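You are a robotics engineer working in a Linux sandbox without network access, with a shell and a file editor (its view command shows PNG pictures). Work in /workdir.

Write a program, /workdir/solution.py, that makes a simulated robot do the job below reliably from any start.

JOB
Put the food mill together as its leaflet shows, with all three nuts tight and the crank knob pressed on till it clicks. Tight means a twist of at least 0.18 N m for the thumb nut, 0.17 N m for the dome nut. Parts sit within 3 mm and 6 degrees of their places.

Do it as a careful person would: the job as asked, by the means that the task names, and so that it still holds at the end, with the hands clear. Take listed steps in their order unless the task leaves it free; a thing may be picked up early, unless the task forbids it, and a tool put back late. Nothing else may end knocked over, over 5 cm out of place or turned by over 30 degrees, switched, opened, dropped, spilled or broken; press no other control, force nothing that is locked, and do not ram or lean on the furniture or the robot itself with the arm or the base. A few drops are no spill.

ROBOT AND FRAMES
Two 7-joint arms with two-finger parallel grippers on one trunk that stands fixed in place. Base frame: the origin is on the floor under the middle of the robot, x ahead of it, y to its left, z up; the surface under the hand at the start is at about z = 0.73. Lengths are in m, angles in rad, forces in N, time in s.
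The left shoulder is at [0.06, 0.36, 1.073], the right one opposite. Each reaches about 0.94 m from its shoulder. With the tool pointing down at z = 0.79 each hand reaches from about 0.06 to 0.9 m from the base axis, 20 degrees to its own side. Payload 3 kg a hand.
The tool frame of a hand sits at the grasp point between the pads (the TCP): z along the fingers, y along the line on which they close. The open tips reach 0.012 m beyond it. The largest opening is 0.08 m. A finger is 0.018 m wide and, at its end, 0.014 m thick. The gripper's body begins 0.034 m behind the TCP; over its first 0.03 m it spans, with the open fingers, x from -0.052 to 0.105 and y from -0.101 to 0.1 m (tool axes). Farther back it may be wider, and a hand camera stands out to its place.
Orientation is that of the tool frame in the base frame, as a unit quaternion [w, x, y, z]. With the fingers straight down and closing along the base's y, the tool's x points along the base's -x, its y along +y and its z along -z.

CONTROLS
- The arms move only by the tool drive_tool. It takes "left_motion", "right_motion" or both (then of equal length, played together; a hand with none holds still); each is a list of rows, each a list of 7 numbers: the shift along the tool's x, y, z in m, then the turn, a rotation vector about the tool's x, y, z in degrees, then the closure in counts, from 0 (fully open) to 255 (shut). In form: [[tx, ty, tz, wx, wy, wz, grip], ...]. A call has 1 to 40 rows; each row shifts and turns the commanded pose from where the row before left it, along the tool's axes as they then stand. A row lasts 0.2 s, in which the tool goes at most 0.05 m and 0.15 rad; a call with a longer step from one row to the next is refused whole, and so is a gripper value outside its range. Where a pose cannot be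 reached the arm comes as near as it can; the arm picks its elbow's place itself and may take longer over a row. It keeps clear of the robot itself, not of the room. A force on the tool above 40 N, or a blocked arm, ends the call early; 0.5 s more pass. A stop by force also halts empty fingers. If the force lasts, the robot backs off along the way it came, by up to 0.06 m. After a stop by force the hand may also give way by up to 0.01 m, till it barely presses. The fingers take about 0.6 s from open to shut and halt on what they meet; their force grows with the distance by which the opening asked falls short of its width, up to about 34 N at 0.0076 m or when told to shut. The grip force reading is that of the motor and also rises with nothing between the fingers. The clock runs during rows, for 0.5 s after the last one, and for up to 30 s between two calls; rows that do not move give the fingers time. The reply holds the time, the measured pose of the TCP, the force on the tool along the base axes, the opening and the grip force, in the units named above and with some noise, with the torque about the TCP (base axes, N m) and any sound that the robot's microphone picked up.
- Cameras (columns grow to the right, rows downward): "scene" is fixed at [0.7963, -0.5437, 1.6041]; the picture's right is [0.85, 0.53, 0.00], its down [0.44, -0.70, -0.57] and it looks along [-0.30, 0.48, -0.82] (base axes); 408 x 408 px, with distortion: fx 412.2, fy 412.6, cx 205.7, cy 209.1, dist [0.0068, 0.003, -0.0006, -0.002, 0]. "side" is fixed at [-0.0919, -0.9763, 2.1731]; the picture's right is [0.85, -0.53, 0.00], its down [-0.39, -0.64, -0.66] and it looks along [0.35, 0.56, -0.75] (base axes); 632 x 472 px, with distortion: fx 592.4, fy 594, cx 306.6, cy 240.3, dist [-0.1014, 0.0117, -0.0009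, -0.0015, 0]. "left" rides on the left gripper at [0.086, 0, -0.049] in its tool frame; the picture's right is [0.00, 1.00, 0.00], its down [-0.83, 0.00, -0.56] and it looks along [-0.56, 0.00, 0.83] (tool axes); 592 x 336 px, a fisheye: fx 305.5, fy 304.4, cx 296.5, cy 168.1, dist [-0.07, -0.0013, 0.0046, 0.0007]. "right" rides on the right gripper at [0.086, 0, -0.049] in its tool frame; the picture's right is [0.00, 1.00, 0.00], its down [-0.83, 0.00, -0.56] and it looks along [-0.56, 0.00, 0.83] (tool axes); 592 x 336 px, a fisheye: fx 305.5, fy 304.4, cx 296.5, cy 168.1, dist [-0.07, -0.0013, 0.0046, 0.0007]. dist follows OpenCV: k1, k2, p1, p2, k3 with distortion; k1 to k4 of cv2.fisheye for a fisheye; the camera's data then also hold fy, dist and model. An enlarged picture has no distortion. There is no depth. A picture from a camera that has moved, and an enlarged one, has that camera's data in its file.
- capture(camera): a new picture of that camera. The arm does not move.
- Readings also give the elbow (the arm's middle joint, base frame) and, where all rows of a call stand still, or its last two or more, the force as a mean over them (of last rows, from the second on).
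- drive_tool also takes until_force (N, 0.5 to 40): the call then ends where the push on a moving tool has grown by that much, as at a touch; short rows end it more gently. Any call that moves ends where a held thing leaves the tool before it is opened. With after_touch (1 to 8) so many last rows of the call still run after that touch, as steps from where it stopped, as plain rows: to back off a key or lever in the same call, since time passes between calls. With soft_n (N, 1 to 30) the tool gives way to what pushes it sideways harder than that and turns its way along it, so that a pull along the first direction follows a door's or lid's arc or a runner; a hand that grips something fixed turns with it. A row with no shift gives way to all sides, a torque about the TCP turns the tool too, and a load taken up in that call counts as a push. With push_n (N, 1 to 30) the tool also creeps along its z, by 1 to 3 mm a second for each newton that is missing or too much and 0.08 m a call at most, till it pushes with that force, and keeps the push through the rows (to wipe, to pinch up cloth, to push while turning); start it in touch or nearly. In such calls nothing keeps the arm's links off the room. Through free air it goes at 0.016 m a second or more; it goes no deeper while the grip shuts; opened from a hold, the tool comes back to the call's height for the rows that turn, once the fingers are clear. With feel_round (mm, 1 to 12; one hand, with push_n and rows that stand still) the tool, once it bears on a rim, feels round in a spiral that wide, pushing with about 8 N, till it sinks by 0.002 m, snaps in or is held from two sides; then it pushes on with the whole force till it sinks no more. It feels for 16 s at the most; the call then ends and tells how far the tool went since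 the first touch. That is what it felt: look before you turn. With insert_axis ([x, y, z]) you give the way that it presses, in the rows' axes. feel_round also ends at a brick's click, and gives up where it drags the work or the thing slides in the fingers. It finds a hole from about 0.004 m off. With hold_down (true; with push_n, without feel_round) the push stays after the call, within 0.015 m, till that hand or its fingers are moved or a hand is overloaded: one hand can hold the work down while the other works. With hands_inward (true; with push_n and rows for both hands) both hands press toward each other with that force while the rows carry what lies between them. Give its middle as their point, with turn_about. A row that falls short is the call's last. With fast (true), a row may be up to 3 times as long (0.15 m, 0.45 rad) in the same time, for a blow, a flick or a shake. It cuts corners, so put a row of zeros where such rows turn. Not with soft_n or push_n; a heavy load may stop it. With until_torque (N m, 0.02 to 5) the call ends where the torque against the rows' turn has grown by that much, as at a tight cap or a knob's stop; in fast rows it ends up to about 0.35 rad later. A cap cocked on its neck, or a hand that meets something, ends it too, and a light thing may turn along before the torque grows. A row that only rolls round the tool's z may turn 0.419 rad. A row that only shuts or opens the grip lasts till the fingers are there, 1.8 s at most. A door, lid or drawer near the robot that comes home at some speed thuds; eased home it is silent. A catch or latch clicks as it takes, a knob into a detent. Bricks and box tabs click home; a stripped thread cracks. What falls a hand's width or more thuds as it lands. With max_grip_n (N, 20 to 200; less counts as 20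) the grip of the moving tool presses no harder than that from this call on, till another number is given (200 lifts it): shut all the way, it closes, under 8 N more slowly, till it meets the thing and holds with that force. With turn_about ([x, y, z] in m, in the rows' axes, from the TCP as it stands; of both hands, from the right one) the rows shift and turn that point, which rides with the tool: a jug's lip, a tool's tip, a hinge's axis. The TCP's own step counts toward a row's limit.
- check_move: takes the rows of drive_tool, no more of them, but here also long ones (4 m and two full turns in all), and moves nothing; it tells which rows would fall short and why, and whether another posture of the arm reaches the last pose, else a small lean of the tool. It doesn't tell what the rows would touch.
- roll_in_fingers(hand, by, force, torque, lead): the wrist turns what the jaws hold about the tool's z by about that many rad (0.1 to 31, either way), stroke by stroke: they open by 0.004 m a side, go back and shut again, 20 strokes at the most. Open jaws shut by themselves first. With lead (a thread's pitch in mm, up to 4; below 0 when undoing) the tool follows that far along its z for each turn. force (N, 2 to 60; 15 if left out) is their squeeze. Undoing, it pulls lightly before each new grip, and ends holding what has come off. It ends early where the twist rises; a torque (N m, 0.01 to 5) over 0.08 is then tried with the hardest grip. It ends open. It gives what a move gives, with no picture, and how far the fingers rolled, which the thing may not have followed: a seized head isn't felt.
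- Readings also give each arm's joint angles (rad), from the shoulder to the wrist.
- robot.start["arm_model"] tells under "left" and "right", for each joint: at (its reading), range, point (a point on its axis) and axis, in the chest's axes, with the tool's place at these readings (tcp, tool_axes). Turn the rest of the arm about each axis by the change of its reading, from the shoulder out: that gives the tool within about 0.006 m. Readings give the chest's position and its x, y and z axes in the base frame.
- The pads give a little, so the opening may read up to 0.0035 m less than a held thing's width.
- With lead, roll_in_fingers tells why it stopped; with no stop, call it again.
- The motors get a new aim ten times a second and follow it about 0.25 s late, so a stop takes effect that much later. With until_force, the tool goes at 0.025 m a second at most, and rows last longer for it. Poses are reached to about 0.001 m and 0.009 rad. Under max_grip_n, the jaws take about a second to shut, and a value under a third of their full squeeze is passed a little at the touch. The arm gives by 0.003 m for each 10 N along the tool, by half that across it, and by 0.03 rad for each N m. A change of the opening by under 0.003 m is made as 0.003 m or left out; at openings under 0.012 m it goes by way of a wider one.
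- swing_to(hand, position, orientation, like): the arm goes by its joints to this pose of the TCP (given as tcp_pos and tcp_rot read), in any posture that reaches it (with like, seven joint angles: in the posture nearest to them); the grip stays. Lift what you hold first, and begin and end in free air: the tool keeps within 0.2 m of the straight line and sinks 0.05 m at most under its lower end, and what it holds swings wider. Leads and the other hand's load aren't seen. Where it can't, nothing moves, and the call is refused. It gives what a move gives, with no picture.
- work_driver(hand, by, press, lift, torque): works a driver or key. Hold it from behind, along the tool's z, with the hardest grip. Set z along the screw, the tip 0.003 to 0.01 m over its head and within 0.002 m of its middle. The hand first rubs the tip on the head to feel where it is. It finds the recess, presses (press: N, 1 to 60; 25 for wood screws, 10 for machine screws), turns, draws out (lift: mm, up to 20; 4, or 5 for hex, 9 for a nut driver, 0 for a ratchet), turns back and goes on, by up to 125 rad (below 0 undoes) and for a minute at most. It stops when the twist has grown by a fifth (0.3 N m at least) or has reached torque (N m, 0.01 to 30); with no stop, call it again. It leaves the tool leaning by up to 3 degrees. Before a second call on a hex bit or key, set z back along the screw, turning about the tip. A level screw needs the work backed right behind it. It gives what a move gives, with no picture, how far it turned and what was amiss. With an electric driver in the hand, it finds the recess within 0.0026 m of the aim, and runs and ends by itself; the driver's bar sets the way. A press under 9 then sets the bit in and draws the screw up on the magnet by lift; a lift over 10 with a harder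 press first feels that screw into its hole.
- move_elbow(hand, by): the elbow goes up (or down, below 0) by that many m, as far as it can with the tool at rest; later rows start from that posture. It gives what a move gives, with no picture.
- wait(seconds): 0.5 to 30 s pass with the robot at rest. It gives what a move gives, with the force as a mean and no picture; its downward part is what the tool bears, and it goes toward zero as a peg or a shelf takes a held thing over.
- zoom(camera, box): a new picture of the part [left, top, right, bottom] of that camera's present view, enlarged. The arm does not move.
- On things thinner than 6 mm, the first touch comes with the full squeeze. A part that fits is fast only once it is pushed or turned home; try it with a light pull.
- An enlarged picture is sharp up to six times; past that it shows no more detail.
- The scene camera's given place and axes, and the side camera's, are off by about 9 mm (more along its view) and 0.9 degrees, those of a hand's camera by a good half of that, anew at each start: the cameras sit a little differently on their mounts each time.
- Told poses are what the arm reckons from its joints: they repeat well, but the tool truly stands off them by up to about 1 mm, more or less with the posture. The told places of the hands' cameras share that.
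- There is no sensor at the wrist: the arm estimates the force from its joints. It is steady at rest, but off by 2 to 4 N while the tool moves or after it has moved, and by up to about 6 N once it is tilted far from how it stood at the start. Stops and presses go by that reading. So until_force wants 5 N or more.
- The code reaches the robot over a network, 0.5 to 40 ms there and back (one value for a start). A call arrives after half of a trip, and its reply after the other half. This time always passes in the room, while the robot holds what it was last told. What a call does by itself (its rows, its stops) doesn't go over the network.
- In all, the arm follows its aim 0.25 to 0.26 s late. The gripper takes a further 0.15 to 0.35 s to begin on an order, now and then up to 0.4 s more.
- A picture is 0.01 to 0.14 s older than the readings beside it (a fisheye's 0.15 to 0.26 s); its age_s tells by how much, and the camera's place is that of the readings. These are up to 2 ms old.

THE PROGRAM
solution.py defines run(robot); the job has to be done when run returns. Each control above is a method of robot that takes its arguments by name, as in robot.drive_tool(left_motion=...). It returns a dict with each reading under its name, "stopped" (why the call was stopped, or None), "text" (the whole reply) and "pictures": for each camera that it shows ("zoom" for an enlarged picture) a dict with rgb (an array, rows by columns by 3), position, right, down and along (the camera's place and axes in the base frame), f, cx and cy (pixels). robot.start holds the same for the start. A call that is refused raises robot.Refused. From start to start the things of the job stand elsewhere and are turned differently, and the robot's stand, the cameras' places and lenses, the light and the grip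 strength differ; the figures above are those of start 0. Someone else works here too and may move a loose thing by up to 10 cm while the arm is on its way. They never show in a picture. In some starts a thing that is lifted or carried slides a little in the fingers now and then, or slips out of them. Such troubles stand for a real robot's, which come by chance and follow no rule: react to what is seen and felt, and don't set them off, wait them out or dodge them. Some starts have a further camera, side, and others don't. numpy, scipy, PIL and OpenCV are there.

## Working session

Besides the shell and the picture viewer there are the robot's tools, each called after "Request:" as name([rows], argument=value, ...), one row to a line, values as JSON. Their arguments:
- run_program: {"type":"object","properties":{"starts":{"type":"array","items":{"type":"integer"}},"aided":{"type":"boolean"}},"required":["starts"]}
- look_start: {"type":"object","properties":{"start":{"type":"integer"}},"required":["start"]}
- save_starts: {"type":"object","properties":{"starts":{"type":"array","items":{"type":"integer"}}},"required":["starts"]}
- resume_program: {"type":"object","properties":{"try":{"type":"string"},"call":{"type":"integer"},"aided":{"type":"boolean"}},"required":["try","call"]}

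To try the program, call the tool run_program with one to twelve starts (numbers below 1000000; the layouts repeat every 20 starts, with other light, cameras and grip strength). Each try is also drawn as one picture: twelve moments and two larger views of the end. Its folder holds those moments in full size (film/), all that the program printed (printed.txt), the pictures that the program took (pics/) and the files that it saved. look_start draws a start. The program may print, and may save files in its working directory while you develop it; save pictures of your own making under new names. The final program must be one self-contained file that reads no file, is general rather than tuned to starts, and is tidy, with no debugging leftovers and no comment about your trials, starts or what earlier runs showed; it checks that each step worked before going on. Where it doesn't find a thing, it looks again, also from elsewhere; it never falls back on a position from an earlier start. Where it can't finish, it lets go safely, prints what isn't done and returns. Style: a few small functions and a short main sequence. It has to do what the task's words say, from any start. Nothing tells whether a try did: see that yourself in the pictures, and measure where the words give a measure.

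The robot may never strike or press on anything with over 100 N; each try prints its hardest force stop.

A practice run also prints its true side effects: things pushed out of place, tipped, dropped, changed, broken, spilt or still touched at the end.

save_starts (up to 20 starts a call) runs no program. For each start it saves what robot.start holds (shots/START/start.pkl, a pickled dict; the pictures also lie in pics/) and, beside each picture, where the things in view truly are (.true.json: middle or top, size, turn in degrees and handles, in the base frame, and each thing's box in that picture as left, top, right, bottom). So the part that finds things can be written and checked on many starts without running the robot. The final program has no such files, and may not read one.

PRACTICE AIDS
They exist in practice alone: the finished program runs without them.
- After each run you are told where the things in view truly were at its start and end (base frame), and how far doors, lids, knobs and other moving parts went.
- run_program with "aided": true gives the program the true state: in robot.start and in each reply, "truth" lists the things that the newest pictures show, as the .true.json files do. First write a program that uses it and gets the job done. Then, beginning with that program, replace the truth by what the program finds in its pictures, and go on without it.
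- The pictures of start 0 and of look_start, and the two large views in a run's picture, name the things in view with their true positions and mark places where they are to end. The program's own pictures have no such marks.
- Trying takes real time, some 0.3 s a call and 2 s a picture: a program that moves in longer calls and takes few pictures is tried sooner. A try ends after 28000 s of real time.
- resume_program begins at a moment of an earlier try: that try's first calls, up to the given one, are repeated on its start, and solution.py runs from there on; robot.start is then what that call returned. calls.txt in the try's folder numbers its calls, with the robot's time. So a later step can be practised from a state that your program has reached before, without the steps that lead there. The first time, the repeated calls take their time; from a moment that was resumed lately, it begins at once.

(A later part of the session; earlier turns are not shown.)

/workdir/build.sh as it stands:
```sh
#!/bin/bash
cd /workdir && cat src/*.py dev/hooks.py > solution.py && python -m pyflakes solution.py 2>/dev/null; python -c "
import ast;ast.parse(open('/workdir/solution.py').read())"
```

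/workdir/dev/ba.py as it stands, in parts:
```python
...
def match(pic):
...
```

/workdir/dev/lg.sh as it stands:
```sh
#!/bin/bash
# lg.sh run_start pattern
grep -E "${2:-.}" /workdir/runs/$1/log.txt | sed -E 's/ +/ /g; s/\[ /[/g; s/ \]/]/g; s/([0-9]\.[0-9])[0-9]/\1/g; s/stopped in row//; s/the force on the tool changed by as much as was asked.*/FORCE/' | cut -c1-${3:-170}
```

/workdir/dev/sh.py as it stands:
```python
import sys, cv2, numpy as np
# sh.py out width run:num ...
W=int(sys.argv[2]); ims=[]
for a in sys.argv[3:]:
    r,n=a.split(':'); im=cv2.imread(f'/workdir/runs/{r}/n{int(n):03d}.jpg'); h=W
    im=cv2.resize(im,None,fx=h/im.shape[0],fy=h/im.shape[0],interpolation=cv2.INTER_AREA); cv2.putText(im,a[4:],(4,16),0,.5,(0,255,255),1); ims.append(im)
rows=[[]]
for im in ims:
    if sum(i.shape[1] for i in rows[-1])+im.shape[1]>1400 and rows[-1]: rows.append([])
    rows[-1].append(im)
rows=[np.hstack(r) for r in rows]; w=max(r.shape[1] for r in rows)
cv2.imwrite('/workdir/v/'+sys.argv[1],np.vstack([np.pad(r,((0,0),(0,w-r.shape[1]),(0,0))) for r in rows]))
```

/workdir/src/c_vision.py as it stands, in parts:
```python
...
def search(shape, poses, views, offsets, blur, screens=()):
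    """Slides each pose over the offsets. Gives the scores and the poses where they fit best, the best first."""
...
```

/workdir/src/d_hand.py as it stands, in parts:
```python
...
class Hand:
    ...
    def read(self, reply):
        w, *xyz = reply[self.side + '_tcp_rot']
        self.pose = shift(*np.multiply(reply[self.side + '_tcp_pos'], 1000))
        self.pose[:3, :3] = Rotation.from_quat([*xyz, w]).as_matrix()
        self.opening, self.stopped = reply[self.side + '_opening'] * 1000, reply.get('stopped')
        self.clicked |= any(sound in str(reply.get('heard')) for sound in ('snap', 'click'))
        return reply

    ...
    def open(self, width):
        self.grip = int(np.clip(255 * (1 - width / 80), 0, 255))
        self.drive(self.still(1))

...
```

```bash
cd /workdir && ./build.sh && for s in 2 3; do echo == $s; dev/lg.sh 023_start$s "." 200 | sed -n '/DROPPED paddle/,$p' | grep -v "planned\|dump\|board \[" | sed -E "s/TRUTH.*('paddle rotor': [^]]*\]).*/TRUTH \1/" | head -48; done
```

```text
== 2
[242] DROPPED paddle rotor [645.8 -55.7 994.6]/[-45.1 173.9 0.]
[242] TROUBLE let fall
[248] inspect paddle rotor [658.1 35.7 807.8]/[28.2 8.6 104.8] 0.2 tilt 25.4 [674.5 25.1 792.4]/[-0. 0.1 89.1] #15
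[313] sightings paddle rotor [(0.4, 570, -293, 781), (0.4, 435, 326, 770), (0.4, 429, -333, 761)]
[313] TRUTH 'paddle rotor': [(659, -75, 785, 16)]
[351] inspect paddle rotor [579.6 -280.5 768.3]/[-81.2 83.6 63.9] 0.4 tilt 107.0 [569.8 -292.7 780.5]/[-82.1 95.9 42.5] #17
[381] inspect paddle rotor [440.6 328.7 756.1]/[-153. 20.6 90.1] 0.2 tilt 119.4 [434.8 325.5 770.0]/[17.4 112.7 12.6] #18
[397] inspect paddle rotor [444.8 -335.1 746.7]/[5.7 108.5 -9.3] 0.2 tilt 108.4 [428.7 -333.0 761.0]/[-12.2 114.8 3.] #19
[397] TROUBLE the paddle rotor is nowhere to be seen
[411] inspect paddle rotor [684.0 11.9 777.8]/[-84.3 78.1 69.7] 0.2 tilt 104.0 [674.5 25.1 792.4]/[-0. 0.1 89.1] #20
[474] sightings paddle rotor [(0.5, 786, 415, 762), (0.4, 566, -288, 784), (0.4, 427, 243, 757)]
[474] TRUTH 'paddle rotor': [(659, -75, 785, 16)]
[517] inspect paddle rotor [795.4 424.6 760.8]/[147.8 4.9 -93.] 0.3 tilt 115.5 [786.3 415.4 761.9]/[145.1 -12.1 -95.5] #22
[535] inspect paddle rotor [558.2 -273.8 796.8]/[116.5 74. -70.] 0.2 tilt 120.9 [565.6 -287.9 784.0]/[-72.9 103.5 46.6] #23
[564] inspect paddle rotor [434.7 233.5 768.0]/[106.6 58.3 -72.9] 0.2 tilt 108.1 [426.6 242.8 756.9]/[-27.5 113.5 -2.2] #24
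== 3
[234] DROPPED paddle rotor [551.7 -164. 995.6]/[45. -174.3 -0.]
[234] TROUBLE let fall
[241] inspect paddle rotor [594.3 -88.1 806.5]/[28.4 8.4 111.3] 0.1 tilt 25.0 [575.2 -74.6 793.2]/[0. -0. 89.2] #15
[302] sightings paddle rotor [(0.5, 554, -311, 761), (0.4, 346, 342, 768), (0.4, 339, 250, 760)]
[302] TRUTH 'paddle rotor': [(531, -195, 786, 13)]
[341] inspect paddle rotor [548.1 -332.9 731.9]/[-141.7 26.9 73.5] 0.6 tilt 123.2 [554.2 -310.6 760.6]/[-120.8 52.6 65.4] #17
[341] TROUBLE there is no way to take the paddle rotor
[372] inspect paddle rotor [550.8 -288.7 719.9]/[-67.4 7.7 117.] 1.0 tilt 55.2 [548.1 -332.9 731.9]/[-141.7 26.9 73.5] #19
[372] TROUBLE there is no way to take the paddle rotor
[411] inspect paddle rotor [550.5 -264.1 723.8]/[-64.7 6.1 117.4] 0.4 tilt 53.0 [550.8 -288.7 719.9]/[-67.4 7.7 117.] #21
[480] sightings paddle rotor [(0.4, 343, 361, 764), (0.3, 339, 250, 760), (0.3, 456, 192, 765)]
[480] TRUTH 'paddle rotor': [(531, -195, 786, 13)]
[525] inspect paddle rotor [323.0 231.9 770.1]/[-9.1 117.4 5.7] 0.3 tilt 117.6 [338.5 250.2 760.1]/[7.9 121. 8.4] #23
[539] inspect paddle rotor [447.7 197.7 757.6]/[-57.8 107.9 33.5] 0.2 tilt 119.3 [455.5 192.4 764.6]/[-71. 91.8 46.8] #24
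[539] TROUBLE the paddle rotor is nowhere to be seen
[554] inspect paddle rotor [533.6 -313.3 705.0]/[13.9 31.1 109.3] 0.7 tilt 28.9 [550.8 -288.7 719.9]/[-67.4 7.7 117.] #25
[554] TROUBLE there is no way to take the paddle rotor
[594] inspect paddle rotor [522.8 -307.6 689.2]/[30.5 104.4 -22.7] 0.4 tilt 107.6 [533.6 -313.3 705.0]/[13.9 31.1 109.3] #27
[665] sightings paddle rotor [(0.6, 531, -195, 781), (0.5, 554, -312, 760), (0.4, 336, 360, 756)]
[665] TRUTH 'paddle rotor': [(531, -195, 786, 13)]
[704] inspect paddle rotor [531.9 -195.0 781.9]/[-5.5 -13.9 85.4] 0.9 tilt 13.5 [531.3 -194.5 781.3]/[-5.9 -13.7 85.1] #29
[704] plan lay right 221.4 173.1 60 12 (55.2 [-48.5 15.8 0.]) 0
[754] pregrasp paddle rotor [532. -195.3 782.7]/[-5.2 -12.9 85.3] 0.5 [0.0 -0.2 0.8] [-0.6 -0.4 -1.0] #31
[760] at grasp [-0.4 0.1 0.2]/[0. 0.1 0.1]
[763] in hand paddle rotor [535.8 -195.4 813.9]/[-7.8 -20.1 91.3] 0.6 [0.3 -1.0 -0.0]/[6.6 -5.3 -0.3] 11.2 #32
[788] stopped right [583.2 14. 829.6]/[153.9 -35.9 74.5]  11 (right hand): FORCE
[788] laid [584.7 17.6 804.1]/[-17.3 15.4 -172.2] [0.5 0.8 8.2] (153.7 [-16.9 -47.5 0.])
[802] inspect paddle rotor [581.7 31.2 786.3]/[138.4 19.7 -102.5] 0.3 tilt 107.2 [584.7 17.6 804.1]/[-17.3 15.4 -172.2] #33
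[865] sightings paddle rotor [(0.8, 579, 20, 786), (0.4, 344, 355, 766), (0.3, 581, 148, 749)]
[865] TRUTH 'paddle rotor': [(579, 18, 791, 14)]
[904] inspect paddle rotor [579.1 19.6 786.9]/[13.3 2.4 18.7] 0.9 tilt 13.5 [578.8 19.8 786.3]/[13.5 2.6 18.9] #35
[904] plan fit right 4.4 3.9 0 12 (108.7 [12.7 4.5 0.]) 0
[938] pregrasp paddle rotor [579.0 19.6 786.9]/[13.3 2.4 18.6] 0.9 [-0.0 0.0 0.] [-0.0 0.1 0.0] #37
[944] at grasp [0.2 -0.5 -0.5]/[0. 0.1 0.2]
[948] in hand paddle rotor [579.6 19.6 817.1]/[13.4 2.3 18.8] 0.9 [0.4 -0.7 0.0]/[0.1 -0. -0.1] 12.0 #38
[954] stopped right [526.3 -289.2 961.5]/[3.6 179. 2.3]  24 (right hand): the force on the tool passed its limit at 46 N (the readin
[954] travel right [526.3 -289.2 961.5]/[3.6 179. 2.3] [518.3 -290.3 936.9]/[-3. -179.9 -0.1] time_s: 953.7 left_tcp_pos: [0.39, 0.497, 1.109] left_tcp_rot: [0.0, -0.02, 1.0, 0.01] left_force: [-1.1, 
[954] TROUBLE the right hand did not get where it was sent
[963] laid [579.7 18.2 782.5]/[13.2 2.1 19.3] [-0.3 -1.2 -4.3] (108.5 [12.6 4.4 0.])
[979] inspect paddle rotor [589.9 34.7 773.5]/[140.1 18.1 -108.8] 0.3 tilt 104.7 [579.1 19.6 786.9]/[13.3 2.4 18.7] #39
[1044] sightings paddle rotor [(0.8, 583, -6, 787), (0.4, 342, 350, 762), (0.3, 455, 193, 765)]
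[1044] TRUTH 'paddle rotor': [(583, -8, 791, 14)]
[1083] inspect paddle rotor [583.0 -6.6 786.9]/[13.5 -0. -2.4] 0.9 tilt 13.5 [582.9 -6.0 786.8]/[13.6 -0. -2.2] #41
[1083] plan fit right 3.9 3.4 0 12 (87.5 [13.5 -0.3 0.]) 0
[1120] pregrasp paddle rotor [583.1 -6.6 786.8]/[13.5 -0.1 -2.4] 0.9 [0.1 0.0 -0.0] [0.0 0.1 -0.0] #43
[1125] at grasp [-0.2 -0.5 0.5]/[-0.1 -0.2 0.]
[1129] in hand paddle rotor [583.5 -7.0 816.5]/[13.2 -0.2 -2.6] 0.8 [-0.3 -0.6 0.2]/[-0.1 -0. 0.2] 12.0 #44
[1135] in hand paddle rotor [516.1 -290.1 906.8]/[-6.9 10.1 -88.9] 0.3 [-1.8 -0.1 1.9]/[-1.6 10.7 -3.] 11.5 #45
```

```bash
cd /workdir && for s in 2 3 5 7 8 12 14 18 6 10; do echo == $s; python - $s <<'E'
import re,sys
L=open(f'/workdir/runs/023_start{sys.argv[1]}/log.txt').read().split('\n')
for i,l in enumerate(L):
    m=re.match(r'\[(\d+)\] (DROPPED (\w+ \w+) (\[[^]]*\])|TROUBLE the (\w+ \w+) has slipped)',l)
    if m:
        name=m[3] or m[5]; out=[]
        for k in L[i+1:]:
            if 'DROPPED' in k or 'has slipped' in k: break
            t=int(re.match(r'\[(\d+)',k)[1]) if k else 0
            if 'TRUTH' in k and not any('T' == o[0] for o in out): out.append('T'+str(eval(k.split('TRUTH ')[1]).get(name)))
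            if 'inspect '+name in k: mm=re.search(r' (0\.\d\d|1\.00) tilt (\S+).*#(\d+)',k); out.append(f'i{mm[1][1:]}/{float(mm[2]):.0f}' if float(mm[1])>.6 else 'x')
            if 'plan lay' in k: out.append('lay')
            if 'plan fit' in k: out.append('fit')
            if 'measure '+name in k: out.append(f'done+{t-int(m[1])}'); break
        print(m[1],name,'real' if m[5] else re.sub(r'\.\d* *',' ',m[4]),' '.join(out))
E
done
```

```text
== 2
242 paddle rotor [645 -55 994 ] x T[(659, -75, 785, 16)] x x x x x x x
== 3
234 paddle rotor [ 551 -164 995 ] x T[(531, -195, 786, 13)] x i.00/55 x x x i.78/29 x i.94/14 lay x i.91/14 fit x i.92/14 fit
== 5
241 paddle rotor [721 47 994 ] x T[(720, 39, 789, 9)] i.86/9 fit done+194
777 thumb nut [596 58 955 ] i.80/1 fit done+84
933 thumb nut [586 62 954 ] x T[(622, 162, 747, 180), (698, -31, 872, 0)] i.80/180 lay i.89/90 lay i.78/2 fit done+275
1298 crank arm [632 65 955 ] x T[(626, 88, 763, 0)] i.90/180 i.87/180 i.92/0 fit done+261
1624 dome nut [504 132 954 ] x T[(483, 161, 748, 0)] i.85/2 fit done+223
== 7
401 bearing bush [449 -80 955 ] x T[(498, -169, 737, 180)] x x x x x x x x x x fit
938 thumb nut [366 163 955 ] i.81/1 fit done+64
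1063 thumb nut [396 50 955 ] x T[(504, -78, 872, 0), (604, 191, 7, 180)] x x i.61/62 x x x x x x x lay x x x x x x fit fit lay fit
1910 crank arm [547 69 955 ] x T[(512, 179, 755, 0)] i.92/0 fit done+176
2142 dome nut [370 -45 954 ] i.82/1 fit done+71
2272 crank knob [453 0 955 ] i.98/0 fit
== 8
286 cross bar [579 -26 955 ] i.62/6 fit T[(243, -500, 1122, 19), (730, 24, 1178, 29), (729, -225, 1179, 30), (493, -311, 1179, 29), (333, -119, 1181, 30), (458, 97, 1180, 29)] i.65/5 fit i.69/6 fit i.80/6 fit i.92/6 fit done+2008
2375 bearing bush [ 542 -117 955 ] i.98/1 fit done+77
== 12
154 sieve disc [618 17 954 ] i.85/1 fit done+76
287 paddle rotor [ 613 -123 995 ] x T[(628, -101, 797, 10)] i.93/11 fit done+177
502 cross bar [539 -49 954 ] x T[(533, -50, 751, 0)] i.86/0 fit done+130
721 bearing bush [ 495 -183 955 ] i.98/1 fit done+78
936 thumb nut [503 -79 955 ] i.72/62 lay x T[(577, -201, 872, 0), (493, -41, 747, 0)] i.82/1 fit done+204
1528 crank arm [492 62 954 ] x T[(434, 34, 749, 90)] x i.85/90 lay i.90/90 lay i.89/90 lay i.89/90 lay i.89/90 lay
== 14
406 bearing bush [508 -99 956 ] i.91/66 lay i.90/56 lay i.00/1 fit done+224
772 thumb nut [433 -28 956 ] x T[(355, -170, 742, 90), (537, -94, 872, 0)] i.90/90 lay i.84/1 fit done+242
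1106 crank arm [469 64 955 ] x T[(436, 65, 755, 0)] i.91/0 fit done+194
1368 dome nut [415 -67 955 ] x T[(388, -43, 748, 0)] i.83/1 fit done+181
== 18
231 paddle rotor real i.95/0 fit done+76
346 cross bar [479 98 954 ] i.89/1 fit done+54
492 bearing bush [464 -69 955 ] i.98/1 fit done+91
644 thumb nut [398 2 954 ] i.81/2 fit done+64
947 crank arm real x T[(492, 221, 755, 0)] i.88/0 lay i.96/7 fit
1201 crank arm [518 -39 955 ] x T[(531, -83, 750, 7)] x x x x x x x x x x x
== 6
160 sieve disc [566 135 955 ] x T[(570, 187, 757, 0)] i.82/0 fit done+173
569 cross bar [495 88 955 ] i.88/0 fit done+50
778 thumb nut [401 186 955 ] x T[(375, 227, 747, 0), (301, 202, 742, 90)] i.83/2 fit done+158
1208 thumb nut [513 6 955 ] i.79/2 fit done+83
1445 crank arm [563 25 955 ] x T[(628, 88, 749, 90)] i.93/90 lay i.85/0 fit done+265
2002 crank knob [447 61 954 ] x T[(378, 157, 753, 84)] x x x x x x x x x
== 10
157 sieve disc [552 -4 955 ] x T[(656, 31, 748, 8)] i.83/9 fit done+173
795 thumb nut [322 131 955 ] x TNone i.92/51 lay
934 thumb nut real x TNone i.82/2 fit done+163
1682 crank arm [443 -34 954 ] x TNone i.94/0 fit done+188
2045 dome nut [518 -66 955 ] x TNone i.82/2 fit done+165
```

```bash
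cd /workdir && dev/lg.sh 023_start6 "." 170 | sed -n '/DROPPED crank knob/,$p' | grep "sight\|inspect" | head -8; echo; dev/lg.sh 023_start8 "." 170 | sed -n '/DROPPED cross/,$p' | grep -v "down [1-9]\|stopped\|planned" | head -24; echo;  dev/lg.sh 023_start12 "crank|at grasp|plan " 170 | sed -n '/sightings crank/,$p' | head -34; echo; dev/lg.sh 023_start5 "crank" 170 | head -20; echo; dev/lg.sh 023_start7 "crank|at grasp|plan " 170 | sed -n '/sightings crank/,$p' | head -16
```

```text
[2026] inspect crank knob [397.3 94.0 781.5]/[68.4 63.5 -74.9] 0.3 tilt 84.7 [410.6 104.4 760.2]/[-0.2 0.1 109.5] #134
[2087] sightings crank knob [(0.9, 378, 156, 752), (0.4, 416, -428, 739), (0.3, 514, -369, 753), (0.3, 554, -359, 746)]
[2116] inspect crank knob [432.7 -424.2 739.7]/[4. 88.6 -4.1] 0.3 tilt 88.6 [415.5 -428.2 739.2]/[-12.7 79.9 19.5] #136
[2131] inspect crank knob [517.3 -370.6 774.4]/[75.2 42.9 -101.1] 0.3 tilt 73.2 [514.3 -368.8 752.5]/[-3.4 5.3 67.5] #137
[2146] inspect crank knob [547.3 -366.8 747.9]/[-34.5 81.6 36.6] 0.4 tilt 86.6 [554.2 -359.4 745.8]/[69.6 -91.2 -129.4] #138
[2173] inspect crank knob [630.9 -155.1 748.5]/[-97.7 2.4 148.4] 0.3 tilt 66.7 [636.3 -146.6 750.6]/[82.7 77.5 -122.5] #139
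[2208] inspect crank knob [401.5 89.8 777.8]/[-60.5 51.7 84.7] 0.2 tilt 71.0 [410.6 104.4 760.2]/[-0.2 0.1 109.5] #142
[2269] sightings crank knob [(0.9, 378, 156, 752), (0.4, 414, -424, 748), (0.3, 481, -383, 750), (0.3, 554, -359, 746)]

[286] DROPPED cross bar [579.1 -26. 955.4]/[-133.2 120.6 -0.7]
[286] TROUBLE let fall
[294] inspect cross bar [569.7 39.3 757.8]/[4.1 -5. 95.2] 0.6 tilt 5.7 [563.4 55.4 752.8]/[-0.4 0.1 95.5] #23
[294] plan fit right 4.1 2.5 0 28 (95.2 [5.7 -0.3 0.]) 0
[306] pregrasp cross bar [569.7 39.5 758.0]/[4.3 -5. 95.2] 0.6 [-0.0 0.2 0.1] [-0.0 -0.3 0.7] #25
[312] at grasp [-0.2 -0.2 0.6]/[-0.2 0.1 -0.2]
[316] in hand cross bar [569.9 33.2 787.8]/[2.5 -6.6 94.9] 0.5 [6.2 0.0 -0.5]/[1.9 0.4 -0.4] 27.8 #26
[321] in hand cross bar [612.4 -245.9 911.1]/[5.1 -0.1 89.6] 0.6 [2.4 -0.5 0.6]/[-3. -3.5 0.1] 27.8 #27
[321] hover [611. -243.8 729.4]/[-0. -0. -0.] 0.9 [0.1 0.7 -0.2]/[-0. -0. 0.3] #28
[325] down 0 [0.0 -0.8 33.1]/[0.1 -0.1 -0.1]
[436] mill [611.0 -244.7 730.0]/[0. -0. -0.3] 0.3 #29
[491] board [568.5 55.1 739.1]/[-0. 0. 5.6] 0.7
[491] dump ring 30
[491] TRUTH {'sieve disc': [(611, -245, 787, 0)], 'paddle rotor': [(611, -245, 835, 0)], 'cross bar': [(243, -500, 1122, 19), (730, 24, 1178, 29), (729, -225, 1179, 30), 
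[491] sightings hopper [(0.5, 611, -244, 729), (0.3, 478, -432, 711), (0.2, 195, 385, 716)]
[524] mill [611.1 -244.5 729.9]/[-0. 0. -0.5] 0.2 #31
[578] board [569.0 55.5 739.3]/[-0. 0. 5.6] 0.7
[578] dump ring 32
[578] TRUTH {'sieve disc': [(611, -245, 787, 0)], 'paddle rotor': [(611, -245, 835, 0)], 'cross bar': [(243, -500, 1122, 19), (732, 26, 1174, 26), (731, -227, 1175, 27), 
[578] sightings hopper [(0.5, 611, -245, 729), (0.3, 472, -425, 727), (0.2, 226, 420, 746)]
[610] mill [610.9 -244.6 729.9]/[-0. 0. -0.2] 0.5 #33
[614] in hand cross bar [611.6 -243.6 924.8]/[-11.7 6.4 88.6] 0.6 [-1.0 -0.2 -3.2]/[3.1 11.9 0.7] 27.8 #34
[614] hover [610.9 -244.0 729.3]/[-0. 0. 0.1] 0.9 [0.0 0.6 -0.5]/[-0. 0. 0.3] #35
[618] down 0 [0.0 -0.6 33.5]/[-0.2 0.2 -0.3]

[1149] sightings crank arm [(0.8, 466, 149, 755), (0.7, 804, 125, 739), (0.6, 804, 266, 739), (0.5, 804, 385, 742)]
[1198] inspect crank arm [806.2 125.3 741.5]/[53. 51.6 80.2] 0.4 tilt 67.0 [804.3 125. 738.5]/[53.2 53.2 79.6] #82
[1260] TRUTH {'sieve disc': [(579, -301, 787, 0)], 'paddle rotor': [(579, -301, 835, 0)], 'cross bar': [(579, -301, 856, 0)], 'bearing bush': [(579, -302, 860, 0)], 'cran
[1260] sightings crank arm [(0.8, 466, 149, 755), (0.7, 823, -259, 744), (0.7, 804, 125, 739), (0.6, 804, 280, 740)]
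[1304] inspect crank arm [831.3 -255.7 739.3]/[12. -11.7 -94.2] 0.4 tilt 14.9 [823.4 -259.1 744.4]/[46.5 47.9 68.7] #84
[1328] inspect crank arm [799.4 127.6 736.9]/[72.1 69.8 69.5] 0.4 tilt 91.9 [804.1 124.6 738.9]/[53.2 53.5 79.5] #85
[1344] inspect crank arm [811. 278.5 716.9]/[67. 65. 72.6] 0.5 tilt 85.2 [803.6 280.2 740.]/[53. 53.5 79.1] #86
[1359] TROUBLE the crank arm is nowhere to be seen
[1390] inspect crank arm [831.3 -266.7 736.8]/[5.8 -4.4 -94.4] 0.4 tilt 6.4 [823.4 -259.1 744.4]/[46.5 47.9 68.7] #89
[1456] TRUTH {'sieve disc': [(579, -301, 787, 0)], 'paddle rotor': [(579, -301, 835, 0)], 'cross bar': [(579, -301, 856, 0)], 'bearing bush': [(579, -302, 860, 0)], 'cran
[1456] sightings crank arm [(0.8, 466, 149, 755), (0.7, 804, 121, 739), (0.6, 804, 232, 740), (0.5, 825, -266, 741)]
[1493] inspect crank arm [465.0 148.2 754.7]/[-2. 8.7 114.7] 0.9 tilt 7.4 [465.8 148.8 755.0]/[-1.9 8.7 114.5] #91
[1493] plan fit right 17.1 16.7 0 21 (114.8 [-7.0 2.5 0.]) 0
[1515] pregrasp crank arm [465.1 148.3 754.5]/[-1.9 8.7 114.7] 0.9 [0.0 0.0 -0.1] [0.1 -0.3 -1.0] #93
[1521] at grasp [-0.0 -0.5 -0.7]/[0.3 0.1 0.2]
[1524] in hand crank arm [465.5 147.5 783.4]/[-2.3 8.4 115.3] 0.9 [0.3 -0.5 0.9]/[0.4 -0.1 -0.] 20.2 #94
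[1528] DROPPED crank arm [492.8 62.6 954.6]/[146.1 -92.7 2.9]
[1554] inspect crank arm [455.2 137.5 750.4]/[-15.3 7.2 103.5] 0.1 tilt 14.6 [465.0 148.2 754.7]/[-2. 8.7 114.7] #97
[1620] TRUTH {'sieve disc': [(579, -301, 787, 0)], 'paddle rotor': [(579, -301, 835, 0)], 'cross bar': [(579, -301, 856, 0)], 'bearing bush': [(579, -302, 860, 0)], 'cran
[1620] sightings crank arm [(0.7, 824, -260, 743), (0.7, 429, 35, 750), (0.7, 804, 124, 739), (0.6, 804, 380, 739)]
[1657] inspect crank arm [825.2 -265.9 734.7]/[-68.2 74.7 -68.3] 0.5 tilt 92.9 [823.8 -259.5 743.4]/[47.1 47.6 70.2] #99
[1675] inspect crank arm [429.1 34.3 749.7]/[73.1 62.3 59.5] 0.8 tilt 90.2 [429.2 34.9 750.0]/[73.3 62.6 59.5] #100
[1675] plan lay right 95.6 47.3 60 8 (168.4 [4.0 30.0 0.]) 0
[1697] pregrasp crank arm [429.0 34.4 748.8]/[73. 62.4 59.5] 0.8 [-0.1 0.1 -0.8] [-0.9 -0.0 -0.3] #102
[1702] at grasp [0.5 0.1 -6.9]/[0.3 0.1 -0.1]
[1702] TROUBLE the fingers met something on the way to the crank arm
[1730] inspect crank arm [429.3 34.4 749.2]/[73. 62.3 59.6] 0.9 tilt 90.1 [429.1 34.3 749.7]/[73.1 62.3 59.5] #105
[1730] plan lay right 100.9 37.1 -50 8 (-11.7 [6.0 39.7 0.]) 0
[1750] pregrasp crank arm [428.8 34.3 749.3]/[72.9 62.2 59.7] 0.8 [-0.4 -0.0 0.1] [-0.2 -0.0 0.4] #107
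[1755] at grasp [0.2 0.6 -6.8]/[-0.3 -0.1 0.2]
[1755] TROUBLE the fingers met something on the way to the crank arm
[1780] inspect crank arm [428.9 33.8 749.2]/[72.7 62.1 59.7] 0.8 tilt 89.8 [429.3 34.4 749.2]/[73. 62.3 59.6] #110
[1798] plan lay left 104.3 51.0 60 8 (-191.4 [3.9 29.6 0.]) 0
[1812] pregrasp crank arm [428.9 33.9 748.9]/[72.8 62.2 59.6] 0.8 [0.0 0.1 -0.2] [0.4 0.5 0.0] #112

[56] TRUTH {'sieve disc': [(725, 225, 757, 0)], 'paddle rotor': [(725, 75, 797, 0)], 'cross bar': [(625, 150, 751, 0)], 'bearing bush': [(560, 40, 747, 0)], 'crank arm': 
[327] TRUTH {'sieve disc': [(702, -130, 787, 0)], 'paddle rotor': [(720, 39, 789, 9)], 'cross bar': [(625, 150, 751, 0)], 'bearing bush': [(560, 40, 747, 0)], 'crank arm'
[712] TRUTH {'sieve disc': [(702, -130, 787, 0)], 'paddle rotor': [(702, -130, 835, 0)], 'cross bar': [(702, -132, 856, 0)], 'bearing bush': [(702, -131, 860, 0)], 'crank
[1009] TRUTH {'sieve disc': [(702, -130, 787, 0)], 'paddle rotor': [(702, -130, 835, 0)], 'cross bar': [(701, -131, 856, 0)], 'bearing bush': [(702, -131, 860, 0)], 'cran
[1218] sightings crank arm [(0.8, 560, 223, 756), (0.4, 448, -338, 754), (0.4, 627, 379, 752), (0.4, 558, -281, 753)]
[1257] inspect crank arm [559.8 221.8 757.2]/[0.2 0. -90.] 0.9 tilt 0.2 [559.8 222.5 755.9]/[1. -1.3 -89.8] #82
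[1284] pregrasp crank arm [559.7 221.9 757.4]/[0.2 0. -90.] 0.9 [-0.0 0.0 0.2] [0.0 0.0 0.0] #84
[1293] in hand crank arm [559.8 221.6 787.1]/[0.3 0. -90.3] 0.9 [0.2 -0.3 -0.1]/[-0. 0. 0.3] 20.5 #85
[1298] DROPPED crank arm [632.9 65. 955.]/[-127. 127.4 0.]
[1321] inspect crank arm [547.6 225.3 741.0]/[69.4 69.8 65.4] 0.3 tilt 91.2 [559.8 221.8 757.2]/[0.2 0. -90.] #88
[1390] TRUTH {'sieve disc': [(702, -131, 787, 0)], 'paddle rotor': [(702, -130, 835, 0)], 'cross bar': [(701, -131, 856, 0)], 'bearing bush': [(702, -131, 860, 0)], 'cran
[1390] sightings crank arm [(0.8, 623, 89, 746), (0.5, 577, -8, 739), (0.5, 544, -8, 740), (0.4, 450, -371, 757)]
[1428] inspect crank arm [624.9 88.3 747.9]/[-133.4 120.6 0.2] 0.9 tilt 179.8 [623.3 88.6 745.8]/[129.2 -117.1 -10.9] #90
[1428] TROUBLE there is no way to take the crank arm
[1459] inspect crank arm [625.5 88.7 747.2]/[-133.3 120.6 0.3] 0.8 tilt 179.7 [624.9 88.3 747.9]/[-133.4 120.6 0.2] #94
[1459] TROUBLE there is no way to take the crank arm
[1490] inspect crank arm [625.4 88.8 757.1]/[0.3 0.2 -84.2] 0.9 tilt 0.2 [625.5 88.7 747.2]/[-133.3 120.6 0.3] #98
[1522] pregrasp crank arm [625.3 88.6 757.0]/[0.2 0.1 -84.3] 0.9 [-0.1 -0.2 -0.1] [-0.0 -0.4 0.4] #100
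[1532] in hand crank arm [625.7 87.5 787.2]/[0.5 0.2 -84.2] 0.9 [0.7 -0.1 -0.3]/[0.2 -0.5 -0.2] 20.5 #101
[1537] in hand crank arm [733.6 -129.6 915.9]/[0.3 0.1 1.2] 0.8 [0.1 0.1 -0.1]/[-0. -0. -0.] 20.5 #102

[1669] sightings crank arm [(0.8, 408, 240, 751), (0.6, 709, -282, 743), (0.6, 753, 231, 741), (0.6, 755, 198, 743)]
[1708] inspect crank arm [408.1 239.1 751.6]/[-13.5 -7. -54.2] 0.9 tilt 14.6 [407.8 239.5 750.6]/[-15. -6.3 -54.4] #84
[1708] plan fit right 24.4 20.7 0 21 (125.5 [-14.6 -0.0 0.]) 0
[1728] pregrasp crank arm [408.0 239.0 751.5]/[-13.5 -7.2 -54.2] 0.9 [-0.1 -0.0 -0.0] [-0.1 0.0 -0.5] #86
[1733] at grasp [0.4 -0.7 -4.8]/[0.1 -0.1 -0.1]
[1733] TROUBLE the fingers met something on the way to the crank arm
[1758] inspect crank arm [408.3 239.3 751.2]/[-13.4 -7.1 -54.1] 0.9 tilt 14.6 [408.1 239.1 751.6]/[-13.5 -7. -54.2] #89
[1758] plan fit right 33.4 32.6 0 21 (-54.4 [-14.6 -0.1 0.]) 0
[1780] pregrasp crank arm [407.9 239.2 751.3]/[-13.5 -7.2 -54.2] 0.9 [-0.3 -0.0 0.1] [-0.2 -0.0 -0.1] #91
[1785] at grasp [0.3 -0.1 -5.0]/[-0.3 0.5 0.1]
[1785] TROUBLE the fingers met something on the way to the crank arm
[1810] inspect crank arm [408.3 239.1 751.6]/[-13.6 -7.1 -54.2] 0.9 tilt 14.7 [408.3 239.3 751.2]/[-13.4 -7.1 -54.1] #94
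[1810] plan lay right 43.8 3.8 0 8 (95.4 [-14.7 -0.0 0.]) 0
[1835] pregrasp crank arm [408.1 238.9 751.3]/[-13.6 -6.9 -54.2] 0.9 [-0.2 -0.2 -0.2] [0.0 -0.4 -0.0] #96
[1840] at grasp [-0.5 -0.0 -0.3]/[0. 0.1 -0.2]
[1844] in hand crank arm [407.6 238.5 780.6]/[-14.2 -6.7 -54.1] 0.8 [-0.4 -0.1 0.6]/[-0.7 0.2 -0.2] 7.2 #97
```

```bash
cd /workdir && grep -h "\] travel" runs/02[23]*/log.txt | sed -E 's/ +/ /g' | cut -c1-130 | head -40; grep -c "\] travel" runs/02[23]*/log.txt; dev/lg.sh 023_start12 "." 150 | awk -F'[][]' '$2>=1149 && $2<=1200'; grep -n "" runs/023_start12/calls.txt | awk '{print}' | sed -n '1,3p' | cut -c1-200; python dev/sh.py a.png 340 023_start8:23 023_start8:25 023_start8:26 023_start8:27 023_start5:90 023_start12:100 023_start12:102 023_start7:86 023_start7:84 023_start3:29 023_start3:32
```

```text
[954] travel right [ 526.3 -289.2 961.5]/[ 3.6 179. 2.3] [ 518.35 -290.36 936.91]/[ -3. -179.9 -0.1] time_s: 953.7 left_tcp_pos: [
[810] travel left [758.2 481.4 880.1]/[-137.5 -111.8 -6. ] [757.49 481.53 862.73]/[-137.1 -111.6 -6. ] time_s: 809.6 left_tcp_pos:
runs/022_start40/log.txt:0
runs/022_start44/log.txt:0
runs/022_start46/log.txt:0
runs/022_start49/log.txt:0
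runs/022_start50/log.txt:0
runs/022_start53/log.txt:0
runs/022_start55/log.txt:0
runs/022_start57/log.txt:0
runs/023_start10/log.txt:0
runs/023_start12/log.txt:0
runs/023_start14/log.txt:0
runs/023_start18/log.txt:0
runs/023_start2/log.txt:0
runs/023_start3/log.txt:1
runs/023_start5/log.txt:0
runs/023_start6/log.txt:0
runs/023_start7/log.txt:1
runs/023_start8/log.txt:0
[1149] mill [578.7 -301.3 729.9]/[-0. 0. 0.8] 0.8 #80
[1149] measure paddle rotor [578.9 -301.2 831.8]/[0.1 0.1 90.7] 0.8 [-0.1 0.0 -0.0] [-0.1 0.0 -0.0]/[0.1 -0.1 -0.1] #81
[1149] sightings crank arm [(0.8, 466, 149, 755), (0.7, 804, 125, 739), (0.6, 804, 266, 739), (0.5, 804, 385, 742)]
[1198] inspect crank arm [806.2 125.3 741.5]/[53. 51.6 80.2] 0.4 tilt 67.0 [804.3 125. 738.5]/[53.2 53.2 79.6] #82
1:1 0.0 s zoom
2:2 0.1 s zoom
3:3 0.5 s zoom
```

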